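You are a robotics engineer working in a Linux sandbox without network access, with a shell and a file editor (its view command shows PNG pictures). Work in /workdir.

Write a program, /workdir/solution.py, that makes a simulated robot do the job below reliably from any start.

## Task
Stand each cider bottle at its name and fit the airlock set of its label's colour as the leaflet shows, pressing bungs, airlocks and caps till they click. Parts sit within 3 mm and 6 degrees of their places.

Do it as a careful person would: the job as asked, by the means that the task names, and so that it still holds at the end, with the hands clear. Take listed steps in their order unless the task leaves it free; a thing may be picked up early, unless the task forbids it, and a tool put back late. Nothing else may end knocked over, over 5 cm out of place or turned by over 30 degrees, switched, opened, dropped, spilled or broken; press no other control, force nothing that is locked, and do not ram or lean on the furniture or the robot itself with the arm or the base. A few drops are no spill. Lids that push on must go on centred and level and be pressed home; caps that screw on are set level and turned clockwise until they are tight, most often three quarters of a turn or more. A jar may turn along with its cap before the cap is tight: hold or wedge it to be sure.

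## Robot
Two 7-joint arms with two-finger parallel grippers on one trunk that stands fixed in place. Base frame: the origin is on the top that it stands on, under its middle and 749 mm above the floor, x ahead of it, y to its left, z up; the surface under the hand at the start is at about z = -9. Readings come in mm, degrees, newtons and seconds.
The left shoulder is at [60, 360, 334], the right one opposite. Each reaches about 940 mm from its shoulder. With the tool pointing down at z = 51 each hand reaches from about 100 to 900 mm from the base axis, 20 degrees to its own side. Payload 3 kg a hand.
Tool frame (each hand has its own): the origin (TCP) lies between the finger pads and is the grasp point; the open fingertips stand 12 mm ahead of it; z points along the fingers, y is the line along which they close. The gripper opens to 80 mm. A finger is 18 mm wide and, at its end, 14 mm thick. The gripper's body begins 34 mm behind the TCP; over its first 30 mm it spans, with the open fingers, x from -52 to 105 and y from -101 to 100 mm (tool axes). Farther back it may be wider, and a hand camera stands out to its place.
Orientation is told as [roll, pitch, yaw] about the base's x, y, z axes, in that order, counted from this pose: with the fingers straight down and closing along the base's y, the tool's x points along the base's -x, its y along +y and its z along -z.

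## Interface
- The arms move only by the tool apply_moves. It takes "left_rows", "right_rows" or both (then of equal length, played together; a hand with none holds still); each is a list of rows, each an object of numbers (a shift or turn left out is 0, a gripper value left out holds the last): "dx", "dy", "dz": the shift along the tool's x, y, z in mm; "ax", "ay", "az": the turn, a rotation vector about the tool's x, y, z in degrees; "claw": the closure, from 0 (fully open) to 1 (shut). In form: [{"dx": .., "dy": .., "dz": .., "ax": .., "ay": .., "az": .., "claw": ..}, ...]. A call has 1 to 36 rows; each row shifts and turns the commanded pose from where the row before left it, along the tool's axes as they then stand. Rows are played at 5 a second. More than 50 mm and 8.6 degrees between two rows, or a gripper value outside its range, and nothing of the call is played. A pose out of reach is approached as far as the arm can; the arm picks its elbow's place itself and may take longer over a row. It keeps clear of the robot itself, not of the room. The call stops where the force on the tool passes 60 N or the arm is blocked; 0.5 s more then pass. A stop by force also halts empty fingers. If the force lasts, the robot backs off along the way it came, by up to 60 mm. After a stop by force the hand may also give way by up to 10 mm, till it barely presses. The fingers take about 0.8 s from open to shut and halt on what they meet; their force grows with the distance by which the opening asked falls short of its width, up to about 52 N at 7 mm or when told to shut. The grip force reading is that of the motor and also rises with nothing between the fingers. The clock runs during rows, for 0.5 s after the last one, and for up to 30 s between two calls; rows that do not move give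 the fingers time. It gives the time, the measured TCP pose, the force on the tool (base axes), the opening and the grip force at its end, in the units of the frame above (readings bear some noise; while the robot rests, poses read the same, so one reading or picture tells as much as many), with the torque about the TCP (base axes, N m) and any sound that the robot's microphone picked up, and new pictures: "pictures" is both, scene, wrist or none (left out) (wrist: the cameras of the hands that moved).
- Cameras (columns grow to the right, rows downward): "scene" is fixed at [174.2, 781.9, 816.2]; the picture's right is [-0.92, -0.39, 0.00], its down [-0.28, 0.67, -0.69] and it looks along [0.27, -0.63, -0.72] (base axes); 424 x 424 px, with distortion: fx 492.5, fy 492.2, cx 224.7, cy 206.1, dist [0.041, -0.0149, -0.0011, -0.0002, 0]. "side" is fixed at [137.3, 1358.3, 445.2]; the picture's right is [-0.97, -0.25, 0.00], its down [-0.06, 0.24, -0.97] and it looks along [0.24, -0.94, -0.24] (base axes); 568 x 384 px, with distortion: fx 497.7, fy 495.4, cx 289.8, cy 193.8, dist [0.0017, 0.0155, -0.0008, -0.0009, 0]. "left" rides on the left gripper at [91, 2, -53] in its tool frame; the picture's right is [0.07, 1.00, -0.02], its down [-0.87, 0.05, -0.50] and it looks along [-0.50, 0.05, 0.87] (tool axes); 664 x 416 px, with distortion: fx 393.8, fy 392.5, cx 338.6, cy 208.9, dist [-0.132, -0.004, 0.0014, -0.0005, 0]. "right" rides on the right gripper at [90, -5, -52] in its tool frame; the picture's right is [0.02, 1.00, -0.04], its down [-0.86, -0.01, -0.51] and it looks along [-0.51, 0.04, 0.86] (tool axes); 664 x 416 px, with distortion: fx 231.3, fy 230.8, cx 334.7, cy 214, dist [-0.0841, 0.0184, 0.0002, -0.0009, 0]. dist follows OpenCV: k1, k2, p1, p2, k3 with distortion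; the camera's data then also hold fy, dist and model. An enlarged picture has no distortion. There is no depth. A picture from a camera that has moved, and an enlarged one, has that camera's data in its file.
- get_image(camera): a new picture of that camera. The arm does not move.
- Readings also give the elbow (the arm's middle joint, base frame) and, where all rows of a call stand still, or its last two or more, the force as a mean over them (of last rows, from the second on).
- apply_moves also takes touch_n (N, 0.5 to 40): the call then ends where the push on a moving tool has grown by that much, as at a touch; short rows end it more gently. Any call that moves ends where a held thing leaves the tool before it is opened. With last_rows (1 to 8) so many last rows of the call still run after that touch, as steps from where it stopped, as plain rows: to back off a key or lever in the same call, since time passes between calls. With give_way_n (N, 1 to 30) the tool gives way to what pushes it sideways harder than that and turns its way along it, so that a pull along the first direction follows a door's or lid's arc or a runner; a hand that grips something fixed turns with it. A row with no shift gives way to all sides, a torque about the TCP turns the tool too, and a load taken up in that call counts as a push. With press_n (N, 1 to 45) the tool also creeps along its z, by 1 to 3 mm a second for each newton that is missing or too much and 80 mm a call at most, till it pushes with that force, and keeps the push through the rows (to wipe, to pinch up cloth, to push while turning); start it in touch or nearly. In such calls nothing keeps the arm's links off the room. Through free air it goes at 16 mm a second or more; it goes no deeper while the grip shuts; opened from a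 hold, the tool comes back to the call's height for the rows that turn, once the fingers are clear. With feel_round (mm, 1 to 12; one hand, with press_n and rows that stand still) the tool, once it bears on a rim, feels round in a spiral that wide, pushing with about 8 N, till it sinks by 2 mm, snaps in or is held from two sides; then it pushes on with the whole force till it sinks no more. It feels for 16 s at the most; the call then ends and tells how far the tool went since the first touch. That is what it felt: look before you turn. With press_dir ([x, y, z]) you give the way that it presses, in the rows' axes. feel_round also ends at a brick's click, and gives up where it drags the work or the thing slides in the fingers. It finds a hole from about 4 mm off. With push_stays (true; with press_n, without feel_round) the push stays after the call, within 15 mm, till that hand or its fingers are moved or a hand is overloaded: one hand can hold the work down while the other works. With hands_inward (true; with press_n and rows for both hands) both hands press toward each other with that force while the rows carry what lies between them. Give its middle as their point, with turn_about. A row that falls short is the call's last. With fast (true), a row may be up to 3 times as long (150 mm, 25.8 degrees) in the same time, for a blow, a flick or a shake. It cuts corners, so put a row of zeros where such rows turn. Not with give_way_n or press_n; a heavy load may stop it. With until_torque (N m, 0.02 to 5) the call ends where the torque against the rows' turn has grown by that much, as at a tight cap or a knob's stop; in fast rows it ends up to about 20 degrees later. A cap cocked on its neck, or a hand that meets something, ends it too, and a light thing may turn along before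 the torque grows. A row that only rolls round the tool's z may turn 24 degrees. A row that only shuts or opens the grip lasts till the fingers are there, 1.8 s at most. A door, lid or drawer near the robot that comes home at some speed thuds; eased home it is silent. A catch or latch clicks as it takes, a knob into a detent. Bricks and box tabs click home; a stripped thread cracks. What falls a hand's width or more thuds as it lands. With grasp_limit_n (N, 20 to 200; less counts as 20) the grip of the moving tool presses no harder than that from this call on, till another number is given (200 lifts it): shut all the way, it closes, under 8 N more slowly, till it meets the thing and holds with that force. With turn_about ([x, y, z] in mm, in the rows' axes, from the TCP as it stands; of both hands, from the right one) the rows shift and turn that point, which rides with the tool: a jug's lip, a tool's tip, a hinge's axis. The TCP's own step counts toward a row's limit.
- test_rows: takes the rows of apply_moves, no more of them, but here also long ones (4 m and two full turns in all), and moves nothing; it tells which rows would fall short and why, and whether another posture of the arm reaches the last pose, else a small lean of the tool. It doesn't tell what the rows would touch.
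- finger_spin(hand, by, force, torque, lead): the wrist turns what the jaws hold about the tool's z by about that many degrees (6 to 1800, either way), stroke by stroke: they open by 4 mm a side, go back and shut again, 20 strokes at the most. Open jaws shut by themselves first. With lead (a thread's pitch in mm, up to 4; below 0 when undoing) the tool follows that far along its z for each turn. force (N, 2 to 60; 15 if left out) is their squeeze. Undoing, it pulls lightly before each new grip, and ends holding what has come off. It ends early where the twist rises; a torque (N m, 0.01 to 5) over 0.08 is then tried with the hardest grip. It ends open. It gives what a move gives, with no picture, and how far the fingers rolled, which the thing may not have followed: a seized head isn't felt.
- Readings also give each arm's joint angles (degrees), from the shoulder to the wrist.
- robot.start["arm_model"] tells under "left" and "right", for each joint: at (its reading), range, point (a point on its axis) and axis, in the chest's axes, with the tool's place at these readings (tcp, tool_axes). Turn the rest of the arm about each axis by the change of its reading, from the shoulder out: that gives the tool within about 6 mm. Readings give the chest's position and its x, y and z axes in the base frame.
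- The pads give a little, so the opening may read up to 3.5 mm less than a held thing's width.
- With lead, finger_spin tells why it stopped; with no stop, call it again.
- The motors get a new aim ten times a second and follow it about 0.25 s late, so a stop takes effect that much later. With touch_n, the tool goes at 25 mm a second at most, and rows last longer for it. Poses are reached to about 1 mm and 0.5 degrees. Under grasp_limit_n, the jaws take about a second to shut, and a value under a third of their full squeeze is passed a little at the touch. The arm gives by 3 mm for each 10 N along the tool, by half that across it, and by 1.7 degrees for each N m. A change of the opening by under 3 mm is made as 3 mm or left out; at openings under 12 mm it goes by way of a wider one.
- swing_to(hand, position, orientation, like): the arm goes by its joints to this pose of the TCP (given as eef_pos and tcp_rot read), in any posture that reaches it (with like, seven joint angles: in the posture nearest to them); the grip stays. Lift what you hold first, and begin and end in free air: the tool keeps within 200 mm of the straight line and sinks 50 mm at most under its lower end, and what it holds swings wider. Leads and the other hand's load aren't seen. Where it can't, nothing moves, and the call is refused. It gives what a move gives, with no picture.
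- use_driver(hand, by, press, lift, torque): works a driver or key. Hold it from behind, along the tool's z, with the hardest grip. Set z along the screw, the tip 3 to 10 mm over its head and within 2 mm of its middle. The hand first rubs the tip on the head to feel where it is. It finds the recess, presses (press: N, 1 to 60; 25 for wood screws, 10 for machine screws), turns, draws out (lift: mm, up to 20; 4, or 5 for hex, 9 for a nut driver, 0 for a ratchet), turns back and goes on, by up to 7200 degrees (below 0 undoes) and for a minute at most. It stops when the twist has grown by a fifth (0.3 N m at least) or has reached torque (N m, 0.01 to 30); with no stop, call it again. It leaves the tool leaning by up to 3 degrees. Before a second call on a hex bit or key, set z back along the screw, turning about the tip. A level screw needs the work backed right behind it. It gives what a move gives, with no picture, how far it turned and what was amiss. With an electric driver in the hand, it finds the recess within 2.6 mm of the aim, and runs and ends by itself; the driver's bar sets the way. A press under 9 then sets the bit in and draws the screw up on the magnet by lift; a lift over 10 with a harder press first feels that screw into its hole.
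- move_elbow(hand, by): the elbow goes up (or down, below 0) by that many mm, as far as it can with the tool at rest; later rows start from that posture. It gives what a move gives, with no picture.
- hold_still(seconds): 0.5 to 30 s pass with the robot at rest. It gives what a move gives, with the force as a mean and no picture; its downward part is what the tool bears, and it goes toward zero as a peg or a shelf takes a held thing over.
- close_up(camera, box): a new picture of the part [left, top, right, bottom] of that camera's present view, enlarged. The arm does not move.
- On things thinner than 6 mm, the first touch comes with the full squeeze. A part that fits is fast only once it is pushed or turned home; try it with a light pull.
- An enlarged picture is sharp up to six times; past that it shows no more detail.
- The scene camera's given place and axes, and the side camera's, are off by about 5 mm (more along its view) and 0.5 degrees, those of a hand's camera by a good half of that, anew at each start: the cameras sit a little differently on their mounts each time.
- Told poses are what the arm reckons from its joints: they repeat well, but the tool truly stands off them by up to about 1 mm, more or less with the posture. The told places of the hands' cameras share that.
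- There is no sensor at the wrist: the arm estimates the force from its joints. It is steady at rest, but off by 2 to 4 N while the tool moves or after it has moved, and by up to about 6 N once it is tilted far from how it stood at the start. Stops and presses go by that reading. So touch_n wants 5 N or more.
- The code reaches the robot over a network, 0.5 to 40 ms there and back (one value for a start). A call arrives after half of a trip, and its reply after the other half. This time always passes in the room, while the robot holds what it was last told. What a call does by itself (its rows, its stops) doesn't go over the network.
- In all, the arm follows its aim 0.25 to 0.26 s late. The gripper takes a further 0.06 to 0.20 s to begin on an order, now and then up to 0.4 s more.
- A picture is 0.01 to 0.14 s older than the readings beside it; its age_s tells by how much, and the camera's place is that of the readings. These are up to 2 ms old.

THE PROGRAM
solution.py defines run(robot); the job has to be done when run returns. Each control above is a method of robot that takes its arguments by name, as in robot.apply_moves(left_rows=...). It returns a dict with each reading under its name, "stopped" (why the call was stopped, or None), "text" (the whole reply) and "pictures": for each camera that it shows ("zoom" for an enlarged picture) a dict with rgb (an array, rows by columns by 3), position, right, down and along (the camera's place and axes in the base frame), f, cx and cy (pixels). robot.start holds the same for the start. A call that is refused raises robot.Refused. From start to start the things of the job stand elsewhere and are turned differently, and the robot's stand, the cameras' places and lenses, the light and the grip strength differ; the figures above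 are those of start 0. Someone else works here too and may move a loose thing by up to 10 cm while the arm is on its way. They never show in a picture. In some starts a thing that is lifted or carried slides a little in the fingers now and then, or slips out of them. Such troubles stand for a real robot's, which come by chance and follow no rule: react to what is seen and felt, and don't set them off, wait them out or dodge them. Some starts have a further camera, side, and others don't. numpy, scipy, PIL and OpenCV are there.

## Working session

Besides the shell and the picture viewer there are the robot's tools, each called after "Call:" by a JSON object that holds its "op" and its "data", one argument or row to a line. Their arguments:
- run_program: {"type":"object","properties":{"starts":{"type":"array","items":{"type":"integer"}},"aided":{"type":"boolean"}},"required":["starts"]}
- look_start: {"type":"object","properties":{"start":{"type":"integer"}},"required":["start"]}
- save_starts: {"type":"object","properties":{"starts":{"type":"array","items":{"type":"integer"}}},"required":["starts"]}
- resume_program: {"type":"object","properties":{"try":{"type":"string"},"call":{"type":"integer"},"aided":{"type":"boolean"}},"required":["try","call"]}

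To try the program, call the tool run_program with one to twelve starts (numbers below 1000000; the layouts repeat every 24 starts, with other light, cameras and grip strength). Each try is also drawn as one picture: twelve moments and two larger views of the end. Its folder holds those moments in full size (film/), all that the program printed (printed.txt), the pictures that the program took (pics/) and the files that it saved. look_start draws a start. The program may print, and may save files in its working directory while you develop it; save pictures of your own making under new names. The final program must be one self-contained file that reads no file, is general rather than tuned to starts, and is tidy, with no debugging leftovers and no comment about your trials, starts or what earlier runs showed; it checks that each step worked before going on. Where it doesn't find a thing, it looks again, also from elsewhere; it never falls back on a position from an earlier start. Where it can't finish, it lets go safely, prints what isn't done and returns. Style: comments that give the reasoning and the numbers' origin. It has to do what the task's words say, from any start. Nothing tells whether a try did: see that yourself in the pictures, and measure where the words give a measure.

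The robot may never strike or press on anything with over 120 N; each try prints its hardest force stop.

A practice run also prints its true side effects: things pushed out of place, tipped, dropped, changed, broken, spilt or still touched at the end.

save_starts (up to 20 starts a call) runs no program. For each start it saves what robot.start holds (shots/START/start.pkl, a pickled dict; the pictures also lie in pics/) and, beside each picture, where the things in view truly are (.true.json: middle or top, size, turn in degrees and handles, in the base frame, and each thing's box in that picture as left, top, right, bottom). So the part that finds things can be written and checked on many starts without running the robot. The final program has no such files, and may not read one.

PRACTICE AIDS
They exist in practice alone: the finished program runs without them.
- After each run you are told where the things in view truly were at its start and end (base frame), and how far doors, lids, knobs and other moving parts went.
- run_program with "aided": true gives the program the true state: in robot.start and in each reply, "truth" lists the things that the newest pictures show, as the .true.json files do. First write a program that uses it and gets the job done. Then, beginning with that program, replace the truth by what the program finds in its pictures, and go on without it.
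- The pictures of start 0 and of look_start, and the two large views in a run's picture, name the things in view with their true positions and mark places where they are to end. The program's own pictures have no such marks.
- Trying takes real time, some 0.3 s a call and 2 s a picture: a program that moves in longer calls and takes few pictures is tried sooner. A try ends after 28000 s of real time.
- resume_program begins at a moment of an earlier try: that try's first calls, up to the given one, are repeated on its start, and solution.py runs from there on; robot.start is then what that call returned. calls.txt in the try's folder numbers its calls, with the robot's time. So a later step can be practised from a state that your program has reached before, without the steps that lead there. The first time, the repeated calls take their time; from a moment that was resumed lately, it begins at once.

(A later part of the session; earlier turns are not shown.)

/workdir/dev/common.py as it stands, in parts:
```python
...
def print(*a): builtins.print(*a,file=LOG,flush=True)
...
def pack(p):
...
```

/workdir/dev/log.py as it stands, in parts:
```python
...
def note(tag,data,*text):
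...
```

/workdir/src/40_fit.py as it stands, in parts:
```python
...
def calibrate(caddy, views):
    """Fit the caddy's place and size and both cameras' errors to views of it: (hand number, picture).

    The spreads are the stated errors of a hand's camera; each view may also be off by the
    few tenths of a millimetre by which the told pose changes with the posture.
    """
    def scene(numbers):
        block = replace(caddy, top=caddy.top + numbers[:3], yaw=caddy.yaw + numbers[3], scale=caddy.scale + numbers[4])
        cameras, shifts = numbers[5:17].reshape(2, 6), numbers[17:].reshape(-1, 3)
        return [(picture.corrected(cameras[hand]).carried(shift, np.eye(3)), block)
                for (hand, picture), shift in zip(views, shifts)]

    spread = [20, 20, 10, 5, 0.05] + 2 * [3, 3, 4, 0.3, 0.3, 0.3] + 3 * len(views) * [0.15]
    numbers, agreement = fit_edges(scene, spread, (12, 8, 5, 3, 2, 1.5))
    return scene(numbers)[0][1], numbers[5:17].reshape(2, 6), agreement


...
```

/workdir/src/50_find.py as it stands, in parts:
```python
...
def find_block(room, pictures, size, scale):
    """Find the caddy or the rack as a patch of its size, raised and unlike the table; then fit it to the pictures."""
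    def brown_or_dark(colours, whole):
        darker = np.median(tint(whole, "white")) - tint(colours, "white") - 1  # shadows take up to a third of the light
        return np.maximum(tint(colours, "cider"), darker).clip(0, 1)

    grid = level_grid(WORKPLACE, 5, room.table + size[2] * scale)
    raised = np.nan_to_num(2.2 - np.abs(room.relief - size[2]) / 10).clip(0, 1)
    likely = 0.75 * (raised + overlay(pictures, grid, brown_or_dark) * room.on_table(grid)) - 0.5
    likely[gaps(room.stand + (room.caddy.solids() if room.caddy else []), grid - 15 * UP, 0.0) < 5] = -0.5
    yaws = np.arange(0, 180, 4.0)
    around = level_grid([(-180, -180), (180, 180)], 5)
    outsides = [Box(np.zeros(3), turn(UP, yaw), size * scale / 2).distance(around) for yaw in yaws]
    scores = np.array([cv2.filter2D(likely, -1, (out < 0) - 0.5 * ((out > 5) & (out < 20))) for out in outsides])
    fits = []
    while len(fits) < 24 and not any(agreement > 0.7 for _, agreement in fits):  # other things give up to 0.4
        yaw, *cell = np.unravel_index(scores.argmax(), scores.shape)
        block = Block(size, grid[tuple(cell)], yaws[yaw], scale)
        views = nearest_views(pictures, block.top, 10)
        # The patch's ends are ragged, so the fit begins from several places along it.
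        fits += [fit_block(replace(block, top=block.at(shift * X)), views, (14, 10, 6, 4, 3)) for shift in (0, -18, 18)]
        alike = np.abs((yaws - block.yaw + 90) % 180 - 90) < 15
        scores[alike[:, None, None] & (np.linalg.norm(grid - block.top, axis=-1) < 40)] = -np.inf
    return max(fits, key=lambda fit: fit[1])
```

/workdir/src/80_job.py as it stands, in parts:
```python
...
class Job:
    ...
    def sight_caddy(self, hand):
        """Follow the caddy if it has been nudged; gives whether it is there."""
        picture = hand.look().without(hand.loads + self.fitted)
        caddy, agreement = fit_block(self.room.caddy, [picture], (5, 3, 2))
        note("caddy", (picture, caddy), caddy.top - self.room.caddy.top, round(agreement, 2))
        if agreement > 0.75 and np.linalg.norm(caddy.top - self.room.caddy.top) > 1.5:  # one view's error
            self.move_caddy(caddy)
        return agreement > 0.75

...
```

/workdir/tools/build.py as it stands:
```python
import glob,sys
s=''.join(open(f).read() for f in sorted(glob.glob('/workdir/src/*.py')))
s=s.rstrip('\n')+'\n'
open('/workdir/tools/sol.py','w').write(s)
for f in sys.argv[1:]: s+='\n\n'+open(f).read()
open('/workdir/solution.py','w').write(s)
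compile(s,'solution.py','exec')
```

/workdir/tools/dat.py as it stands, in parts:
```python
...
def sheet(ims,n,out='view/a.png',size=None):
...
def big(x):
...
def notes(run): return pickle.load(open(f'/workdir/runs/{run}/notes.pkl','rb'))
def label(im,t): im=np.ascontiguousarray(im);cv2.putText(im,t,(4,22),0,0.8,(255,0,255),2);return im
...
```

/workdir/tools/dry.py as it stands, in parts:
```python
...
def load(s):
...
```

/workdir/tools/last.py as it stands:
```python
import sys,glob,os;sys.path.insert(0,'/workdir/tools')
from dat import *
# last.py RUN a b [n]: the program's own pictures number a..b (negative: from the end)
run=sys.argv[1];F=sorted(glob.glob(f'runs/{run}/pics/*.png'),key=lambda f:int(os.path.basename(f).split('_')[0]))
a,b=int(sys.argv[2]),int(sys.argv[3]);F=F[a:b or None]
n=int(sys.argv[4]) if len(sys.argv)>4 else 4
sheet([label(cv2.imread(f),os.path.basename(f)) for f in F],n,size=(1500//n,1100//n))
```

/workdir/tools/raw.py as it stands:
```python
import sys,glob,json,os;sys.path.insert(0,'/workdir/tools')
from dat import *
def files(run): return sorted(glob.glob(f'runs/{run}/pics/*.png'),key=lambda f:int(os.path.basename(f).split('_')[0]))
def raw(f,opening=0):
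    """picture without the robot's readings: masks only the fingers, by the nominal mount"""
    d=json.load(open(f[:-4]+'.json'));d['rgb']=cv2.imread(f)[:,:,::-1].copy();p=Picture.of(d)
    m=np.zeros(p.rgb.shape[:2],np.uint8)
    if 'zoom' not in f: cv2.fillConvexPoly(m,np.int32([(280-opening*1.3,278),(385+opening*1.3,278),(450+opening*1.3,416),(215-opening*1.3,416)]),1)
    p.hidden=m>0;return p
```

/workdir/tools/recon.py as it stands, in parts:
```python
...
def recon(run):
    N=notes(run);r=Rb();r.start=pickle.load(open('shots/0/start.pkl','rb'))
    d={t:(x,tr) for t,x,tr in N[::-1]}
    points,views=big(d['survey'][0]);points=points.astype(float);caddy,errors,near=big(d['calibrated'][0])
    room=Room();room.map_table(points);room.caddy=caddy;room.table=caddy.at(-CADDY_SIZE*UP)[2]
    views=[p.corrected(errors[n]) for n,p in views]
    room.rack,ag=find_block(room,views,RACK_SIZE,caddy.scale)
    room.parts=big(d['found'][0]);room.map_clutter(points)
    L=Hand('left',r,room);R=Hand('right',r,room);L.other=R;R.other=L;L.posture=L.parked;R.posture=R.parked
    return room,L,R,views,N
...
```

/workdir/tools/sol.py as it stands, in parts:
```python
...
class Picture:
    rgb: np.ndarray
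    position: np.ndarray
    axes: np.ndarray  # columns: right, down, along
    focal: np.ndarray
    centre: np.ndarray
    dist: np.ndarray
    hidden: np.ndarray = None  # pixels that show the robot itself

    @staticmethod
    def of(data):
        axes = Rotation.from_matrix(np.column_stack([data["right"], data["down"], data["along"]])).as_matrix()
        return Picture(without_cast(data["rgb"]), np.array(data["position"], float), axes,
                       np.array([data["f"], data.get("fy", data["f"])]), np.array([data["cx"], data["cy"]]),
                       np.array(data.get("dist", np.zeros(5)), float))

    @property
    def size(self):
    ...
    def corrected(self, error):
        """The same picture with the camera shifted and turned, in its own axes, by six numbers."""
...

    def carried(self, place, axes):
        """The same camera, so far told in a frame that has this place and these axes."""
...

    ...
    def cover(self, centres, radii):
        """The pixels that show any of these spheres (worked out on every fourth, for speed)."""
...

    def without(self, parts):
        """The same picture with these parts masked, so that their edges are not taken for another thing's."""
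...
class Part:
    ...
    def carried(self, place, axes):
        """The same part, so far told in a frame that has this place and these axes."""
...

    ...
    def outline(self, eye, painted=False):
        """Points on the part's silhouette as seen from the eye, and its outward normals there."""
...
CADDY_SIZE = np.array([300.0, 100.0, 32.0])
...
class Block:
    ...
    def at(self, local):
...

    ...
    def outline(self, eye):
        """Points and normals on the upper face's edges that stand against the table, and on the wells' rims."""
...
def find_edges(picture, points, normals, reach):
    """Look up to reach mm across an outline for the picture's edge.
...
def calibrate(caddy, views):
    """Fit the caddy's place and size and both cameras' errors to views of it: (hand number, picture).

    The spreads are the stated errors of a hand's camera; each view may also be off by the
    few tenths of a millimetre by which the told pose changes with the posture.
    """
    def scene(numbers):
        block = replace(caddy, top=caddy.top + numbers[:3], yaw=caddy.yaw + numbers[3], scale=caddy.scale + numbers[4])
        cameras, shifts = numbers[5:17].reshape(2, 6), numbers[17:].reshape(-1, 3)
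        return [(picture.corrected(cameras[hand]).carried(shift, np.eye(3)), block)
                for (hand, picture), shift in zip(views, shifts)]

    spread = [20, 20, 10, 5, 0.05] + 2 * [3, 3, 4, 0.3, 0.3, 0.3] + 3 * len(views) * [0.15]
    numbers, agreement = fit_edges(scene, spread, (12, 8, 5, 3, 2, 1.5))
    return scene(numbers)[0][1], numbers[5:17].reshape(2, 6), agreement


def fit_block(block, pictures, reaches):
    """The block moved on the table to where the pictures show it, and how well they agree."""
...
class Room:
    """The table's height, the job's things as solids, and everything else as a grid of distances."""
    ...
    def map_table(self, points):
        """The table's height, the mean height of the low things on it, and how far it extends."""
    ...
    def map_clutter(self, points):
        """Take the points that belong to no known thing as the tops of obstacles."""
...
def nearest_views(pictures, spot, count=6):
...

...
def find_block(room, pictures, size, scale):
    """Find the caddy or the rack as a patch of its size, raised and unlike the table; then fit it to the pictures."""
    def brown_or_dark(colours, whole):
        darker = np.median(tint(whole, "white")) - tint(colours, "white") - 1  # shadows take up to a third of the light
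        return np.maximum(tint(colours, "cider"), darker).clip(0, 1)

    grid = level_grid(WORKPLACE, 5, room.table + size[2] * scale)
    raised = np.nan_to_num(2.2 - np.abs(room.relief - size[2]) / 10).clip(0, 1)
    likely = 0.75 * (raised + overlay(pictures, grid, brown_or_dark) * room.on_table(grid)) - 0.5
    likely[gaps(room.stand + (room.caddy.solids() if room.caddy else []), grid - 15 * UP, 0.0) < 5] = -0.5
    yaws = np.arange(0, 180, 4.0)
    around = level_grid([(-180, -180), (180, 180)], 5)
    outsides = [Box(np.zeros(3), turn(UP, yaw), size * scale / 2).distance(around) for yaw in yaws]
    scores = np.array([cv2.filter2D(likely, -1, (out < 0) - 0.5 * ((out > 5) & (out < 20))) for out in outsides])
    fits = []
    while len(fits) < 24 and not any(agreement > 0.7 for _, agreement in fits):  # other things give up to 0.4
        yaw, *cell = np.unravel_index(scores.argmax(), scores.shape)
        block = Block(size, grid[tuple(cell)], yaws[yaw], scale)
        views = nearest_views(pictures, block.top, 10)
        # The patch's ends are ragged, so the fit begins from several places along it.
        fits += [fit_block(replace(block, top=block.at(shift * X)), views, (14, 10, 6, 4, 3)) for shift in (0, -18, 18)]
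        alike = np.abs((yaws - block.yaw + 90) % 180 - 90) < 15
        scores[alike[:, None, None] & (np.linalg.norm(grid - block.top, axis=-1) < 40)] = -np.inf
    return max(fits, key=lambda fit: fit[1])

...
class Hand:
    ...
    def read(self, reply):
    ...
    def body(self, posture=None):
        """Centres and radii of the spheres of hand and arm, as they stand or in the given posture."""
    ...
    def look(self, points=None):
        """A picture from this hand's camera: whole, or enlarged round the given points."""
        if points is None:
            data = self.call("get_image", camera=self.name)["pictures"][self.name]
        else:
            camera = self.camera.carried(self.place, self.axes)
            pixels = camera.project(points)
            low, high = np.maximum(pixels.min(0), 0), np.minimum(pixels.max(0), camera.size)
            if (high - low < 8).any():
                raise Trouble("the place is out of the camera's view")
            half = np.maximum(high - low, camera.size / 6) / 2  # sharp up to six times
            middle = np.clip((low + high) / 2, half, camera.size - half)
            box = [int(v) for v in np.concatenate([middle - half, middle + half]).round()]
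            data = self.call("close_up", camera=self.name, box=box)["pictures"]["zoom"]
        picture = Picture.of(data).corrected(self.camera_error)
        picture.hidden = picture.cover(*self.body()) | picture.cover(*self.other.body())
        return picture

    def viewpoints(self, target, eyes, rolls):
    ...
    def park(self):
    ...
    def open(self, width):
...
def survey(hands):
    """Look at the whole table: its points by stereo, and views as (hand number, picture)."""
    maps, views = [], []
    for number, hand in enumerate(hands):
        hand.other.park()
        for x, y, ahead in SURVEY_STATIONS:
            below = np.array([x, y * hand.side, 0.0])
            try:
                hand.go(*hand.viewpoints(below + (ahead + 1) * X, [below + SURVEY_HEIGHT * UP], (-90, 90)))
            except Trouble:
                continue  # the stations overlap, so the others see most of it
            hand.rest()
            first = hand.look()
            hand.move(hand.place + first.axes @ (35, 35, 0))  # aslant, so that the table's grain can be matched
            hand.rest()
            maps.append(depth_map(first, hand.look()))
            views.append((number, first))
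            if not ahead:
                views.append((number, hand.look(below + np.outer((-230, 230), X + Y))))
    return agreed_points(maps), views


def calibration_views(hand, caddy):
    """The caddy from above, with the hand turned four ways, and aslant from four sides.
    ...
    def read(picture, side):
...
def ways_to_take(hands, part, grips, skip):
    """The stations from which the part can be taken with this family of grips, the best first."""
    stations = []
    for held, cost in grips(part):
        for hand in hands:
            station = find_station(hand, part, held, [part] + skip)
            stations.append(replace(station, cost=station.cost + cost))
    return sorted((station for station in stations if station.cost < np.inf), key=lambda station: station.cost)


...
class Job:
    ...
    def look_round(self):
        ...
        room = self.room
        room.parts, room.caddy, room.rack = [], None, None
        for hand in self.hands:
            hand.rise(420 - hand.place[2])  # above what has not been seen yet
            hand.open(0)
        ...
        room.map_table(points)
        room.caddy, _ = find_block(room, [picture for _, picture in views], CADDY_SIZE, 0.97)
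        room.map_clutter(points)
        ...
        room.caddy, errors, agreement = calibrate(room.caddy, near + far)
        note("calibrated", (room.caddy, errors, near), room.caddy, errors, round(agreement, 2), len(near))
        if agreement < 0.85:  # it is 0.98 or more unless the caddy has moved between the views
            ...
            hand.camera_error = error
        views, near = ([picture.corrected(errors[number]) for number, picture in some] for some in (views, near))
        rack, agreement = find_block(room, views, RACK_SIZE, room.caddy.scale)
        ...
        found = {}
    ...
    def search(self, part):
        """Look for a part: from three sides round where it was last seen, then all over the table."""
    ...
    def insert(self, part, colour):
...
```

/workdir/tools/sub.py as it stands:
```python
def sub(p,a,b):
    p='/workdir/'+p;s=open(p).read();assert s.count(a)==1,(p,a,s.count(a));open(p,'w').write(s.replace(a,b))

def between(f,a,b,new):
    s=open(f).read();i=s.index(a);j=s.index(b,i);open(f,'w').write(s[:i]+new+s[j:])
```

```bash
cd /workdir && cp tools/sol.py /tmp/sol_old.py && cat > /tmp/e.py <<'E'
import sys;sys.path.insert(0,'/workdir/tools')
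from sub import sub, between
sub('src/30_picture.py','''    hidden: np.ndarray = None  # pixels that show the robot itself
''','''    hidden: np.ndarray = None  # pixels that show the robot itself
    hand: int = 0  # whose camera took it: 0 for the left one, 1 for the right one
''')
sub('src/60_hand.py','''        picture.hidden = picture.cover(*self.body()) | picture.cover(*self.other.body())
        return picture
''','''        hidden = picture.cover(*self.body()) | picture.cover(*self.other.body())
        return replace(picture, hidden=hidden, hand=int(self.name == "right"))
''')
sub('src/40_fit.py','''errors to views of it: (hand number, picture).''','''errors to views of it; also gives how well they agree.''')
sub('src/40_fit.py','''        return [(picture.corrected(cameras[hand]).carried(shift, np.eye(3)), block)
                for (hand, picture), shift in zip(views, shifts)]
''','''        return [(picture.corrected(cameras[picture.hand]).carried(shift, np.eye(3)), block)
                for picture, shift in zip(views, shifts)]
''')
sub('src/65_survey.py','''its points by stereo, and views as (hand number, picture).''','''gives its points, by stereo, and pictures of it.''')
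sub('src/65_survey.py','''    for number, hand in enumerate(hands):
        hand.other.park()''','''    for hand in hands:
        hand.other.park()''')
sub('src/65_survey.py','''views.append((number, first))''','''views.append(first)''')
sub('src/65_survey.py','''views.append((number, hand.look(below + np.outer((-230, 230), X + Y))))''','''views.append(hand.look(below + np.outer((-230, 230), X + Y)))''')
sub('src/50_find.py','''        # The patch's ends are ragged, so the fit begins from several places along it.
        fits += [fit_block(replace(block, top=block.at(shift * X)), views, (14, 10, 6, 4, 3)) for shift in (0, -18, 18)]
''','''        for shift in (0, -18, 18):  # the patch's ends are ragged, so the fit begins from several places along it
            fitted, agreement = fit_block(replace(block, top=block.at(shift * X)), views, (14, 10, 6, 4, 3))
            if size is CADDY_SIZE:  # the kit's scale and the cameras' errors are not known yet
                fitted, _, agreement = calibrate(fitted, views)
            fits.append((fitted, agreement))
''')
between('src/80_job.py','''        room.caddy, _ = find_block(room, [picture for _''','''        note("calibrated"''','''        room.caddy, _ = find_block(room, views, CADDY_SIZE, 0.97)
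        room.map_clutter(points)
        near = [picture for hand in self.hands[::-1] for picture in calibration_views(hand, room.caddy)]
        room.caddy, errors, agreement = calibrate(room.caddy, near + nearest_views(views, room.caddy.top, len(views)))
''')
sub('src/80_job.py','''([picture.corrected(errors[number]) for number, picture in some] for some in (views, near))''','''([picture.corrected(errors[picture.hand]) for picture in some] for some in (views, near))''')
sub('tools/recon.py','''    views=[p.corrected(errors[n]) for n,p in views]''','''    views=[p.corrected(errors[p.hand]) for p in handed(views)]''')
open('tools/dat.py','a').write('def handed(V): return [v if isinstance(v,Picture) else replace(v[1],hand=v[0]) for v in V]\n')
sub('tools/raw.py','p.hidden=m>0;','p.hidden=m>0;p.hand=int("right" in f);')
E
python3 /tmp/e.py && python3 tools/build.py dev/common.py dev/log.py && cat > /tmp/a.py <<'E'
import sys,re;sys.path.insert(0,'/workdir/tools');sys.path.insert(0,'/tmp')
from raw import *
import sol_old,sol
sol_old.CADDY_SIZE=CADDY_SIZE
rng=np.random.default_rng(int(sys.argv[1]));seen=set()
runs=[]
for d in sorted(glob.glob('runs/0[23]*'))[::-1]:
    s=d.split('_')[1]
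    if s not in seen and os.path.exists(d+'/notes.pkl'): seen.add(s);runs.append(d)
_c=sol.calibrate;log=[]
def cal(*a): r=_c(*a);log.append((np.linalg.norm(r[0].top-caddy.top)<8,r[2]));return r
sol.calibrate=cal
for d in runs[int(sys.argv[1])::2]:
    try: N=notes(os.path.basename(d));D={t:x for t,x,tr in N[::-1]};points,views=big(D['survey']);caddy,errors,_=big(D['calibrated'])
    except Exception as ex: continue
    room=Room();room.map_table(points.astype(float));o=[];log.clear()
    for k in range(2):
        e=rng.normal(0,1,(2,6))*[3,3,5,.3,.3,.3]*1.3
        V=[p.corrected(errors[p.hand]).corrected(e[p.hand]) for p in handed(views)]
        a,aa=sol_old.find_block(room,V,CADDY_SIZE,.97);t=time.time();b,bb=find_block(room,V,CADDY_SIZE,.97)
        o.append(f'old {np.linalg.norm(a.top-caddy.top):.0f}/{aa:.2f} new {np.linalg.norm(b.top-caddy.top):.0f}/{bb:.2f} {time.time()-t:.0f}s')
    print(d[5:],' | '.join(o),'wrong max',round(max([g for ok,g in log if not ok],default=0),2),flush=True)
E
export OMP_NUM_THREADS=1; (python3 /tmp/a.py 0 > /tmp/o0 2>&1 &  python3 /tmp/a.py 1 > /tmp/o1 2>&1; wait); cat /tmp/o0 /tmp/o1
```

```text
032_start7 old 9/0.51 new 3/0.99 2s | old 12/0.48 new 4/0.99 2s wrong max 0
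032_start22 old 4/0.54 new 2/0.99 2s | old 10/0.41 new 3/0.99 2s wrong max 0.4
032_start19 old 13/0.61 new 10/0.79 2s | old 4/0.48 new 6/0.73 2s wrong max 0.79
031_start9 old 8/0.48 new 5/1.00 3s | old 10/0.41 new 6/1.00 2s wrong max 0
031_start18 old 6/0.54 new 1/0.99 2s | old 8/0.47 new 3/0.99 2s wrong max 0
030_start21 old 9/0.45 new 4/1.00 2s | old 9/0.62 new 5/1.00 2s wrong max 0
023_start8 old 8/0.52 new 1/1.00 2s | old 10/0.53 new 1/0.84 2s wrong max 0.55
023_start3 old 5/0.36 new 4/1.00 2s | old 4/0.39 new 3/1.00 2s wrong max 0
023_start15 old 8/0.45 new 7/0.76 2s | old 9/0.44 new 4/1.00 2s wrong max 0.48
023_start13 old 10/0.39 new 7/1.00 2s | old 5/0.49 new 8/0.98 2s wrong max 0.98
023_start11 old 10/0.34 new 5/1.00 2s | old 9/0.40 new 6/0.82 2s wrong max 0.79
023_start0 old 8/0.52 new 11/1.00 2s | old 10/0.44 new 6/1.00 2s wrong max 1.0
032_start5 old 9/0.64 new 4/0.99 2s | old 5/0.71 new 3/0.99 2s wrong max 0.51
032_start2 old 12/0.69 new 10/0.79 2s | old 9/0.66 new 3/1.00 2s wrong max 0.79
032_start16 old 9/0.58 new 6/0.99 2s | old 7/0.68 new 8/0.99 2s wrong max 0.99
031_start20 old 6/0.43 new 3/0.99 2s | old 5/0.59 new 4/0.99 2s wrong max 0
031_start17 old 7/0.42 new 2/0.99 2s | old 10/0.39 new 3/0.99 2s wrong max 0.67
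030_start10 old 12/0.47 new 7/1.00 2s | old 6/0.71 new 2/0.87 2s wrong max 0.66
023_start6 old 6/0.40 new 5/0.99 2s | old 4/0.51 new 6/0.99 2s wrong max 0
023_start23 old 3/0.75 new 5/1.00 2s | old 10/0.42 new 2/0.99 2s wrong max 0
023_start14 old 9/0.70 new 3/1.00 2s | old 12/0.51 new 1/1.00 2s wrong max 0
023_start12 old 5/0.60 new 4/0.99 2s | old 6/0.51 new 4/0.99 2s wrong max 0
023_start1 old 9/0.61 new 3/0.99 2s | old 2/0.58 new 3/0.99 2s wrong max 0.7
```

```bash
cd /workdir && cat > /tmp/e.py <<'E'
import sys;sys.path.insert(0,'/workdir/tools')
from sub import sub, between
sub('src/50_find.py','''not any(agreement > 0.7 for _, agreement in fits):  # other things give up to 0.4''','''not any(agreement > 0.85 for _, agreement in fits):  # other things give up to 0.5''')
sub('src/40_fit.py','''(12, 8, 5, 3, 2, 1.5))''','''(16, 12, 9, 7, 5, 3, 2, 1.5))''')
E
python3 /tmp/e.py && python3 tools/build.py dev/common.py dev/log.py && cat > /tmp/a.py <<'E'
import sys,re;sys.path.insert(0,'/workdir/tools');sys.path.insert(0,'/tmp')
from raw import *
rng=np.random.default_rng(int(sys.argv[1]));seen=set()
runs=[]
for d in sorted(glob.glob('runs/0[23]*'))[::-1]:
    s=d.split('_')[1]
    if s not in seen and os.path.exists(d+'/notes.pkl'): seen.add(s);runs.append(d)
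for d in runs[int(sys.argv[1])::2]:
    try: N=notes(os.path.basename(d));D={t:x for t,x,tr in N[::-1]};points,views=big(D['survey']);caddy,errors,near=big(D['calibrated'])
    except Exception as ex: continue
    room=Room();room.map_table(points.astype(float));o=[]
    for k in range(3):
        e=rng.normal(0,1,(2,6))*[3,3,5,.3,.3,.3]*1.3
        V,NV=([p.corrected(errors[p.hand]).corrected(e[p.hand]) for p in handed(v)] for v in(views,near))
        b,bb=find_block(room,V,CADDY_SIZE,.97);c,ee,ag=calibrate(b,NV+nearest_views(V,b.top,len(V)))
        o.append(f'{np.linalg.norm(b.top-caddy.top):.0f}/{bb:.2f} -> {np.linalg.norm(c.top-caddy.top):.1f}/{ag:.2f} e{np.abs(ee+e)[:,:3].max():.1f}')
    print(d[5:],' | '.join(o),flush=True)
E
export OMP_NUM_THREADS=1; (python3 /tmp/a.py 0 > /tmp/o0 2>&1 &  python3 /tmp/a.py 1 > /tmp/o1 2>&1; wait); cat /tmp/o0 /tmp/o1
```

```text
032_start7 3/0.99 -> 0.0/0.99 e0.0 | 4/0.99 -> 0.0/0.99 e0.0 | 1/0.99 -> 0.0/0.99 e0.0
032_start22 3/0.99 -> 0.0/0.99 e0.1 | 4/0.98 -> 0.0/0.99 e0.1 | 4/0.99 -> 0.0/0.99 e0.1
032_start19 7/1.00 -> 0.0/0.99 e0.1 | 4/1.00 -> 0.0/0.99 e0.1 | 1/1.00 -> 0.0/0.99 e0.1
031_start9 4/1.00 -> 0.0/0.99 e0.1 | 5/1.00 -> 0.0/1.00 e0.1 | 6/1.00 -> 0.0/0.99 e0.1
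031_start18 1/0.99 -> 0.0/0.99 e0.1 | 1/0.99 -> 0.0/0.99 e0.2 | 5/0.84 -> 0.1/0.99 e0.2
030_start21 3/1.00 -> 0.0/0.98 e0.0 | 2/1.00 -> 0.0/0.98 e0.1 | 2/1.00 -> 0.0/0.98 e0.0
023_start8 2/0.99 -> 0.0/0.99 e0.1 | 5/0.99 -> 0.0/0.99 e0.2 | 6/1.00 -> 0.0/0.99 e0.1
023_start3 2/1.00 -> 0.0/1.00 e0.1 | 5/1.00 -> 0.0/1.00 e0.1 | 2/1.00 -> 0.0/1.00 e0.1
023_start15 6/1.00 -> 0.0/1.00 e0.1 | 2/1.00 -> 0.0/1.00 e0.1 | 4/1.00 -> 0.0/1.00 e0.1
023_start13 11/1.00 -> 6.4/0.45 e7.6 | 10/1.00 -> 7.5/0.43 e6.3 | 9/0.99 -> 4.9/0.47 e5.8
023_start11 4/1.00 -> 0.0/1.00 e0.1 | 8/1.00 -> 0.0/1.00 e0.1 | 4/1.00 -> 0.0/1.00 e0.1
023_start0 5/0.98 -> 0.5/0.56 e0.8 | 6/1.00 -> 0.9/0.57 e1.1 | 10/1.00 -> 6.1/0.53 e11.0
032_start5 4/0.99 -> 0.0/0.99 e0.0 | 3/0.99 -> 0.0/0.99 e0.0 | 3/0.99 -> 0.0/0.99 e0.1
032_start2 3/1.00 -> 0.0/0.99 e0.1 | 6/1.00 -> 0.0/0.99 e0.1 | 9/1.00 -> 0.0/0.99 e0.1
032_start16 3/0.99 -> 0.0/0.99 e0.1 | 5/0.99 -> 0.0/0.99 e0.1 | 1/0.99 -> 0.0/0.99 e0.0
031_start20 3/0.99 -> 0.0/0.99 e0.0 | 1/0.99 -> 0.0/0.99 e0.3 | 2/0.91 -> 0.0/0.99 e0.1
031_start17 2/0.99 -> 0.0/0.98 e0.0 | 3/0.99 -> 0.0/0.98 e0.1 | 4/0.99 -> 0.0/0.98 e0.1
030_start10 3/1.00 -> 0.0/0.99 e0.2 | 3/0.99 -> 0.0/0.99 e0.1 | 3/1.00 -> 0.0/0.99 e0.2
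023_start6 4/0.99 -> 0.0/0.99 e0.1 | 4/0.99 -> 0.0/0.99 e0.1 | 4/0.99 -> 0.0/0.99 e0.0
023_start23 2/0.99 -> 0.0/0.99 e0.1 | 4/0.99 -> 0.0/0.99 e0.4 | 1/0.99 -> 0.0/0.99 e0.1
023_start14 2/1.00 -> 0.0/0.99 e0.1 | 2/1.00 -> 0.0/0.99 e0.1 | 5/1.00 -> 0.0/0.99 e0.1
023_start12 3/0.99 -> 0.0/0.99 e0.1 | 8/0.99 -> 0.0/0.99 e0.1 | 3/0.99 -> 0.0/0.99 e0.0
023_start1 5/1.00 -> 0.0/0.99 e0.1 | 2/1.00 -> 0.0/0.99 e0.1 | 1/1.00 -> 0.0/0.99 e0.0
```

```bash
cd /workdir && python3 - <<'E'
import sys;sys.path.insert(0,'/workdir/tools')
from raw import *
F=files('033_start1020')[157:165]+files('033_start1021')[52:72]
sheet([label(cv2.imread(f),os.path.basename(f)) for f in F],6,size=(260,180))
E
```

```text
(no output)
```

View /workdir/view/a.png

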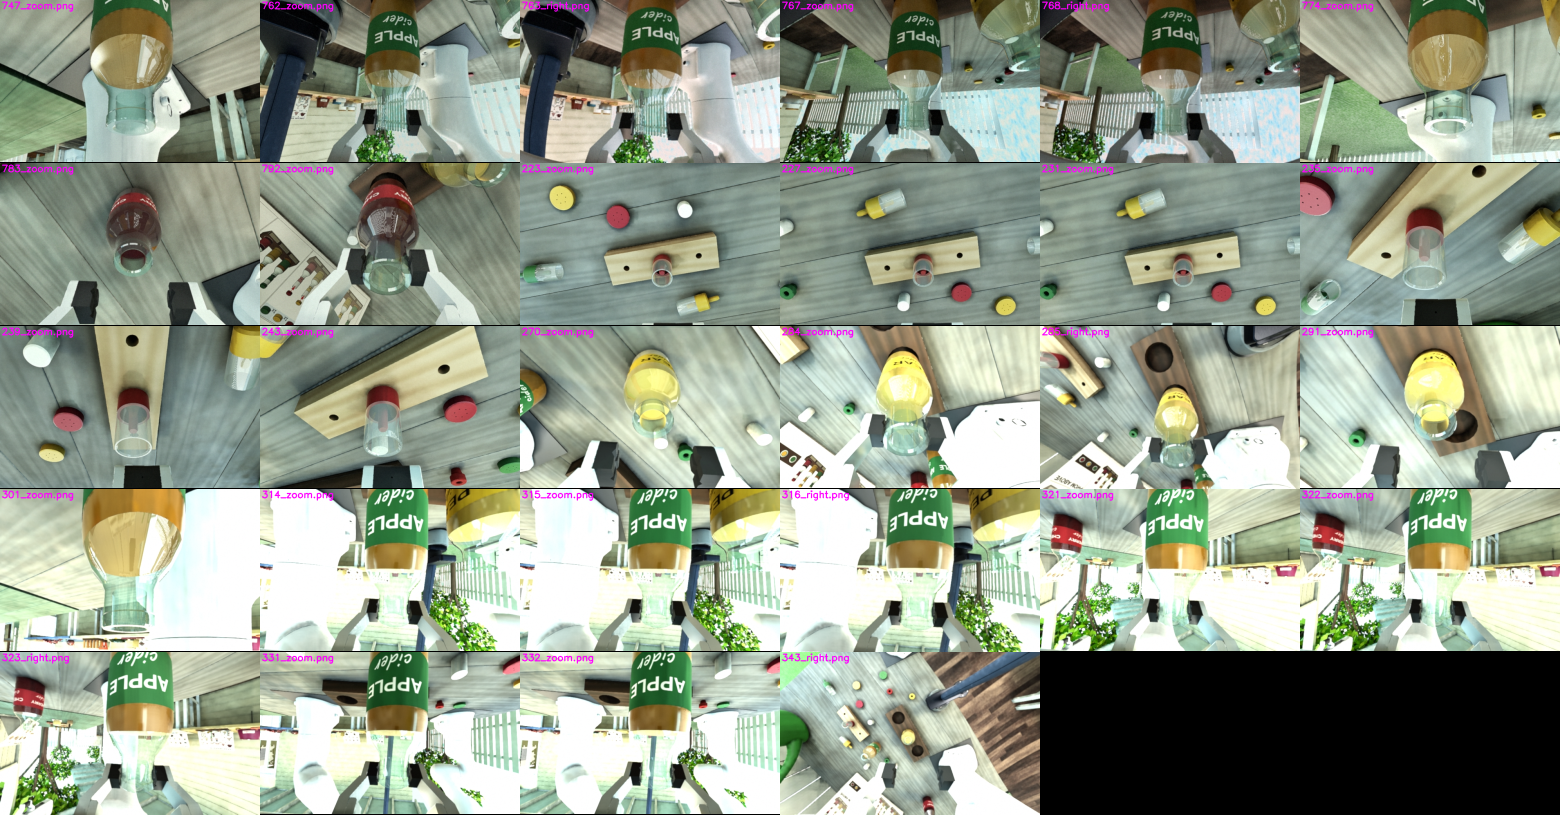

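```bash
cd /workdir && grep -h -i "calibrated\|Looking" runs/023_start13/log.txt runs/023_start0/log.txt | cut -c1-150; cat > tools/offs.py <<'E'
import sys,glob,os,pickle;import numpy as np
from collections import Counter
out={'bell':[],'bottle':[],'tilt':Counter()}
for d in sorted(sum((glob.glob(a) for a in sys.argv[1:]),[])):
    try: N=pickle.load(open(d+'/notes.pkl','rb'))
    except Exception: continue
    B={};W={};T={}
    for t,x,tr in N:
        A=[a for a in tr if a['name'].endswith(' airlock') and a['centre'][2]>150]
        for b in tr:
            if b['name']=='airlock bell':
                for a in A:
                    v=np.subtract(b['centre'],a['centre'])
                    if np.hypot(*v[:2])<8 and v[2]<16: B[a['name']]=(*v,b['tilt'])
            if b['name'].endswith('cider bottle'):
                for c in tr:
                    if 'caddy' in c['name']:
                        y=np.radians(c['yaw']);v=np.subtract(b['centre'],c['centre'])[:2]@np.array([[np.cos(y),-np.sin(y)],[np.sin(y),np.cos(y)]])
                        if np.hypot(*v)<6: W[b['name']]=v
            if 'bell' not in b['name']: T[b['name']]=(b['tilt'],b['centre'][2])
    out['bell']+=B.values();out['bottle']+=W.values();out['tilt'].update((n.split()[-1],t) for n,(t,z) in T.items() if z>68)
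b=np.array(out['bell']);print(len(b),'bell r',sorted(Counter(np.hypot(b[:,0],b[:,1]).round(1).tolist()).items()),'dz',Counter(b[:,2].tolist()),'tilt',Counter(b[:,3].tolist()))
w=np.array(out['bottle']);print(len(w),'middle bottle r',sorted(Counter(np.hypot(*w.T).round(1).tolist()).items()),w.mean(0));print(sorted(out['tilt'].items()))
E
python3 tools/offs.py 'runs/0[23]*'
```

```text
#2 calibrated Block(size=array([300., 100.,  32.]), top=array([211.1,  96.4,  26.4]), yaw=np.float64(94.18377887802184), scale=np.float64(0.9800237967
Looking round: the names on the caddy cannot be read.
#24 calibrated Block(size=array([300., 100.,  32.]), top=array([221.5,  37.8,  29.2]), yaw=np.float64(94.284596938309), scale=np.float64(0.97714903523
#2 calibrated Block(size=array([300., 100.,  32.]), top=array([329.6, 259.5,  24.4]), yaw=np.float64(74.49985451115872), scale=np.float64(0.9880688144
Looking round: the names on the caddy cannot be read.
#22 calibrated Block(size=array([300., 100.,  32.]), top=array([283.2, 311.9,  23. ]), yaw=np.float64(74.34932174654888), scale=np.float64(0.989582076
113 bell r [(0.0, 15), (1.0, 35), (1.4, 30), (2.0, 9), (2.2, 21), (2.8, 3)] dz Counter({10.0: 58, 9.0: 55}) tilt Counter({0.0: 112, 2.0: 1})
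43 middle bottle r [(0.0, 7), (1.0, 21), (1.4, 5), (2.0, 7), (2.2, 2), (3.2, 1)] [-0.20490929 -0.16458946]
[(('airlock', 0), 114), (('airlock', 2), 1), (('airlock', 22), 1), (('bottle', 0), 127), (('bottle', 2), 1), (('bottle', 22), 1), (('bung', 0), 121), (('bung', 2), 1), (('bung', 22), 1), (('cap', 0), 104), (('cap', 2), 1), (('cap', 75), 1), (('leaflet', 0), 1)]
```

```bash
cd /workdir && cat > /tmp/e.py <<'E'
import sys;sys.path.insert(0,'/workdir/tools')
from sub import sub, between
sub('src/80_job.py','''        """Follow the caddy if it has been nudged; gives whether it is there."""
        picture = hand.look().without(hand.loads + self.fitted)
''','''        """Follow the caddy if it has been nudged; gives whether it may be there."""
        picture = hand.look().without(hand.loads + self.fitted)
        if len(find_edges(picture, *self.room.caddy.outline(picture.position), 5)[0]) < 25:  # half a well's rim
            return True  # a hand that comes from the side looks over it, and touch has to tell
''')
E
python3 /tmp/e.py; python3 tools/last.py 033_start1014 -16 0; tail -75 runs/033_start1014/calls.txt | grep -v "swing_to$" | cut -c1-220 | head -50
```

```text
856 1058.8 s apply_moves
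857 1059.6 s apply_moves
858 1060.5 s apply_moves
859 1061.2 s apply_moves
860 1062.8 s apply_moves
866 1073.5 s apply_moves
875 1084.9 s hold_still
876 1086.0 s apply_moves
877 1087.0 s hold_still
878 1087.1 s close_up
879 1088.3 s apply_moves
880 1089.0 s apply_moves
881 1091.5 s apply_moves
882 1092.9 s apply_moves
883 1094.4 s apply_moves
891 1102.7 s hold_still
892 1102.7 s close_up
893 1103.9 s apply_moves
894 1104.9 s hold_still
895 1104.9 s close_up
896 1106.2 s apply_moves
897 1108.1 s apply_moves
898 1109.6 s apply_moves
899 1126.6 s apply_moves
900 1127.6 s hold_still
901 1128.9 s apply_moves
903 1131.4 s hold_still
904 1131.4 s close_up
905 1132.6 s apply_moves
906 1133.6 s hold_still
907 1133.6 s close_up
908 1134.9 s apply_moves
909 1136.8 s apply_moves
910 1138.8 s apply_moves
911 1139.7 s apply_moves
912 1141.2 s apply_moves
913 1143.9 s apply_moves
918 1151.6 s hold_still
919 1151.7 s close_up
920 1153.7 s apply_moves
921 1155.7 s apply_moves
922 1156.4 s apply_moves
923 1157.2 s apply_moves
924 1157.9 s apply_moves
925 1159.4 s apply_moves
```

View /workdir/view/a.png

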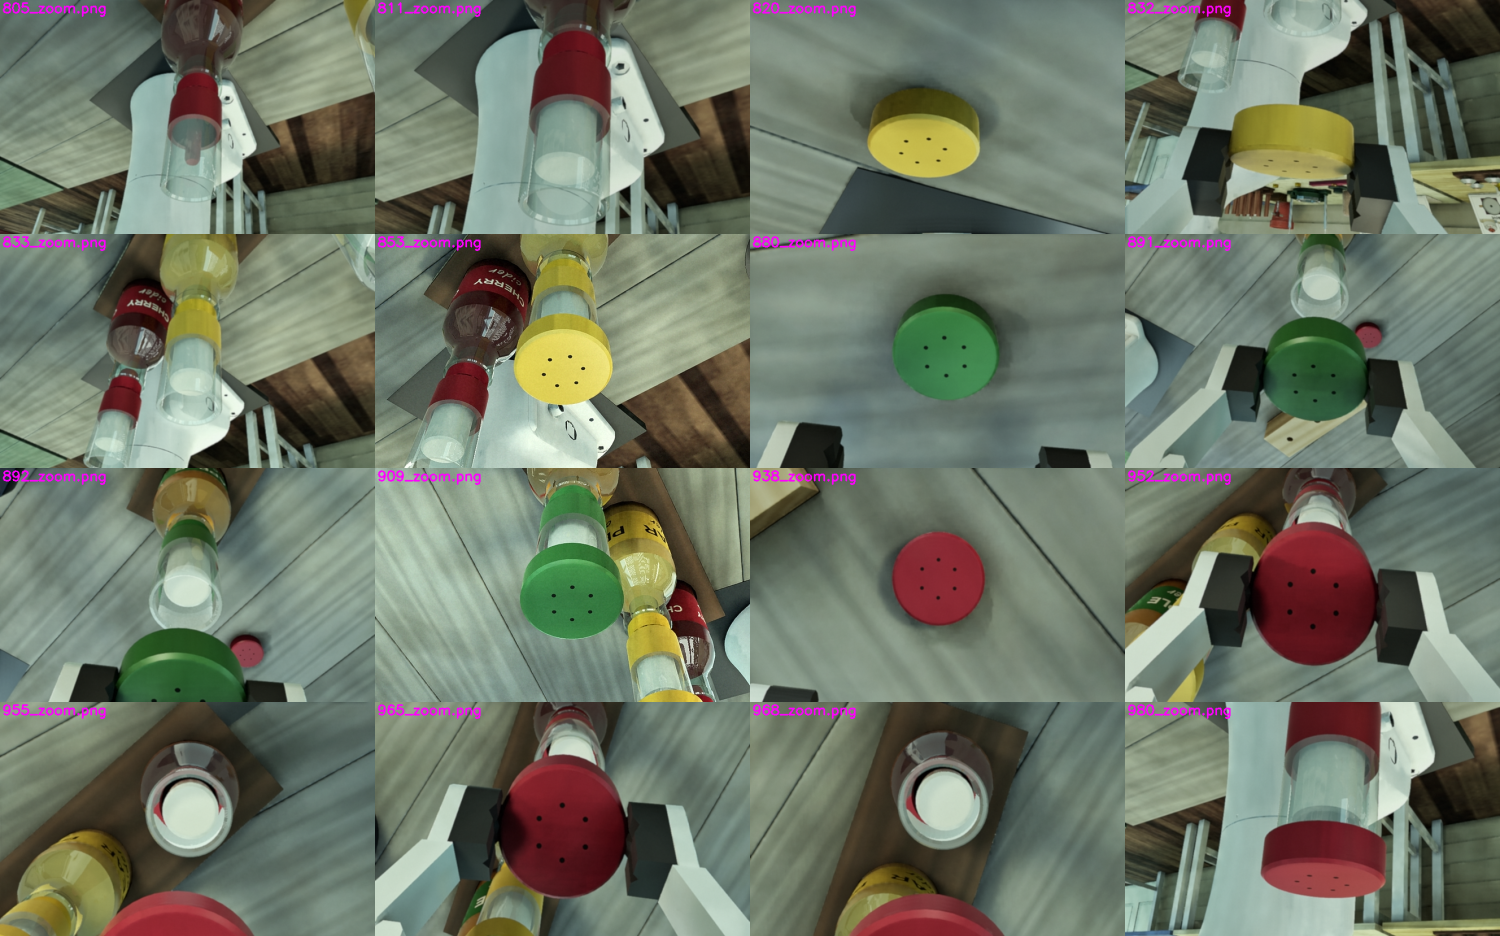

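```bash
cd /workdir && cat > tools/touch.py <<'E'
import sys,glob,re,numpy as np
from collections import defaultdict
R=defaultdict(list)
for d in sorted(sum((glob.glob(a) for a in sys.argv[1:]),[])):
    try: L=open(d+'/log.txt').read().splitlines()
    except Exception: continue
    for i,l in enumerate(L):
        w=l.split()
        if len(w)>1 and w[1]=='plan': kind,sl=w[3],w[6]
        if len(w)>1 and w[1]=='touch':
            v=[float(x) for x in re.findall(r'-?\d+\.?\d*',l.split('touch')[1])]
            ww=re.search(r' w ([\d.]+)',L[i-1]);f=[x for x in L[i+1:i+8] if 'FELT' in x]
            R[kind].append((v[2],sl,ww and ww[1],d[5:],f[0].split('FELT')[1] if f else ''))
for k,v in R.items():
    z=np.array([x[0] for x in v]);print(k,len(v),np.percentile(z,[0,10,50,90,100]).round(1),[x for x in v if x[0]>4.2])
print([(x[0],x[1],x[2]) for x in R['cap'] if int(x[1])<-5])
print(np.percentile([float(x[2]) for x in R['cap']],[0,10,50,90,100]))
E
python3 tools/touch.py 'runs/02[3-9]*' 'runs/03*'
```

```text
bottle 91 [-1.2 -0.1  0.7  1.2  3.1] []
bung 91 [0.4 1.2 1.6 2.1 2.6] []
airlock 91 [-0.4  0.   1.   1.5 23.1] [(23.1, '-12', '29.3', '023_start12', ''), (21.3, '49', '31.4', '030_start10', '')]
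bell 89 [-0.9 -0.4  0.1  0.6  1. ] []
cap 85 [0.2 0.7 1.6 2.2 9.1] [(7.1, '49', '37.4', '032_start5', ''), (9.1, '49', '37.4', '032_start5', '')]
[(2.5, '-20', '37.8'), (2.1, '-20', '37.8'), (1.6, '-12', '37.5'), (0.5, '-12', '36.1'), (1.8, '-12', '36.7'), (1.4, '-12', '36.7'), (1.6, '-27', '36.3'), (2.4, '-12', '35.2'), (2.0, '-12', '37.8'), (1.8, '-12', '36.5'), (1.5, '-12', '36.2'), (1.1, '-35', '36.2'), (1.1, '-12', '37.2'), (2.1, '-20', '38.4'), (2.3, '-12', '36.4'), (1.6, '-12', '36.9'), (1.8, '-12', '36.1'), (1.7, '-20', '38.4'), (2.4, '-12', '36.4'), (1.8, '-12', '36.9'), (1.6, '-20', '37.8'), (1.5, '-12', '38.1'), (1.7, '-12', '36.9'), (2.0, '-12', '37.4')]
[31.3  35.84 37.2  38.1  38.8 ]
```

```bash
cd /workdir && python3 tools/build.py dev/common.py dev/log.py && cat tools/dry.py | head -30; cat tools/sm.py
```

```text
import sys;sys.path.insert(0,'tools')
from dat import *
import json,glob
class Rb: pass
def load(s):
    r=Rb();r.start=pickle.load(open(f'shots/{s}/start.pkl','rb'));th={}
    for f in glob.glob(f'shots/{s}/pics/*.true.json'):
        d=json.load(open(f));d=d if isinstance(d,list) else d.get('things',d)
        for t in d: th[(t['name'],tuple(t.get('centre',())))]=t
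    room=Room();room.unseen=[];room.caddy,room.parts,other=truth_things(list(th.values()));room.table=room.caddy.top[2]-32*room.caddy.scale
    room.tabletop=np.ones((185,313),bool)
    for t in other:
        if 'rack' in t['name'] or 'holder' in t['name']: room.rack=Block(RACK_SIZE,np.array(t['centre'])+15*room.caddy.scale*UP,t['yaw'],room.caddy.scale)
    L=Hand('left',r,room);R=Hand('right',r,room);L.other=R;R.other=L
    return room,L,R,other
if __name__=='__main__':
  for s in map(int,sys.argv[1:]):
    room,L,R,other=load(s);C=room.caddy;k=C.scale;t=time.time();res=[];stack={i:[] for i in range(3)}
    for kind,z in(('bottle',4),('bung',140),('airlock',146),('bell',206),('cap',220)):
        for i,col in ((1,'yellow'),(0,'green'),(2,'red')):
            ps=[p for p in room.parts if p.kind==kind and p.state=='loose' and (p.colour==col or kind=='bell')]
            if not ps: res.append('--');continue
            p=ps[0];g=replace(p,foot=C.at(((i-1)*100,0,z-32)),axis=UP)
            try:
                st,so=plan_fetch((L,R),p,g,stack[i]);res.append(f'{st.hand.name[0]}{st.cost:.0f}/{np.degrees(np.arcsin(-st.held.axis[0])):.0f}'+'*'*bool(so)+'N'*(st.part is not p))
            except Trouble:
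                res.append('INF');print('  ',s,p,p.middle.round(),p.axis,'goal',g.foot.round(),len(ways_to_take((L,R),p,table_grips,[])),len(ways_to_take((L,R),g,final_grips,[p]+stack[i])))
            p.foot,p.axis,p.state=g.foot-(30*UP if kind=='bell' else 0),UP,'fitted';stack[i].append(p)
    print(s,f'{time.time()-t:.0f}s',' '.join(res))
import re,sys,os,numpy as np
def vec(s): return np.array(s.split(),float)
for r in sys.argv[1:]:
    r=os.path.basename(r);out=[];head=r[4:];t=open(f'/workdir/runs/{r}/log.txt').read()
    m=re.search(r'scale=np.float64\(([\d.]{5})[^#]*?\]\] ([\d.]+) (\d+)',t)
    if m: head+=f' s{m[1]} cal{m[2]}/{m[3]}'
    ref=0;done=0;cpu=0
    for l in t.splitlines():
        w=l.split()
        if not w: continue
        tag=w[1] if len(w)>1 and l[0]=='#' else ''
        if tag=='rack': head+=f' rack{w[-1]}'
        elif tag=='found': head+=f' min{min(eval(l[l.index("["):]))}'
        elif tag=='plan' and (float(w[5])>14 or w[7]!='None'): out.append(f'{w[2][0]}-{w[3]} {w[4][0]}{w[5]}/{w[6]}'+'*'*(w[7]!='None'))
        elif tag in('load','measure'):
            v=re.findall(r'\[(.*?)\]',l);a,b=l.split(']')[1].split()[:2]
            if len(v)==3 and float(b)>.35:
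                e,p=vec(v[1]),vec(v[2])
                if np.hypot(*e[:2])>2.3 or abs(e[2])>3 or (tag=='load' and (np.linalg.norm(p)>3.5 or float(a)>5 or float(b)<.55)): out.append(f'{w[0]} {tag[:4]} {w[2][0]}-{w[3]} {a} {b} err{e.round().astype(int)} pr{p.round().astype(int)} t{w[-1]}')
            elif tag=='load' and (np.linalg.norm(vec(v[0]))>3.5 or float(a)>5 or float(b)<.55): out.append(f'{w[0]} load {w[2][0]}-{w[3]} {vec(v[0]).round()} {a} {b}')
        elif tag in('examine','FELT','aside'): out.append(w[0]+' '+tag+('-' if '[] ' in l else ' '+re.sub(r'(\.\d\d)\d+',r'\1',' '.join(w[2:]))[:75]))
        elif w[0] in('Setback','Looking'): out.append('!'+l.split(': ',1)[1][:60].replace('the ',''))
        elif 'not done' in l: out.append(l.upper())
        elif l.endswith(': done.'): done+=1
        elif w[0]=='REFUSED': ref+=1
        elif w[0]=='cpu': cpu=float(w[1])
        elif re.search('blocked|thud|left the|passed|crack',l): out.append(re.sub(r'F \[.*?\]','',' '.join(w))[:100].replace('the ',''))
    res=[]
    for o in out:
        k=re.sub(r'^#\d+ ','',o)
        if any(k==x[0] for x in res[-3:]): [x for x in res[-3:] if x[0]==k][0][2]+=1
        else: res.append([k,o,1])
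    print('==',head,f'DONE{done} ref{ref} cpu{cpu:.0f}:',re.sub(r'\s+',' ',' | '.join(o+(f' x{n}' if n>1 else '') for _,o,n in res)).replace('[ ','[')[:int(os.environ.get('W',900))])
```

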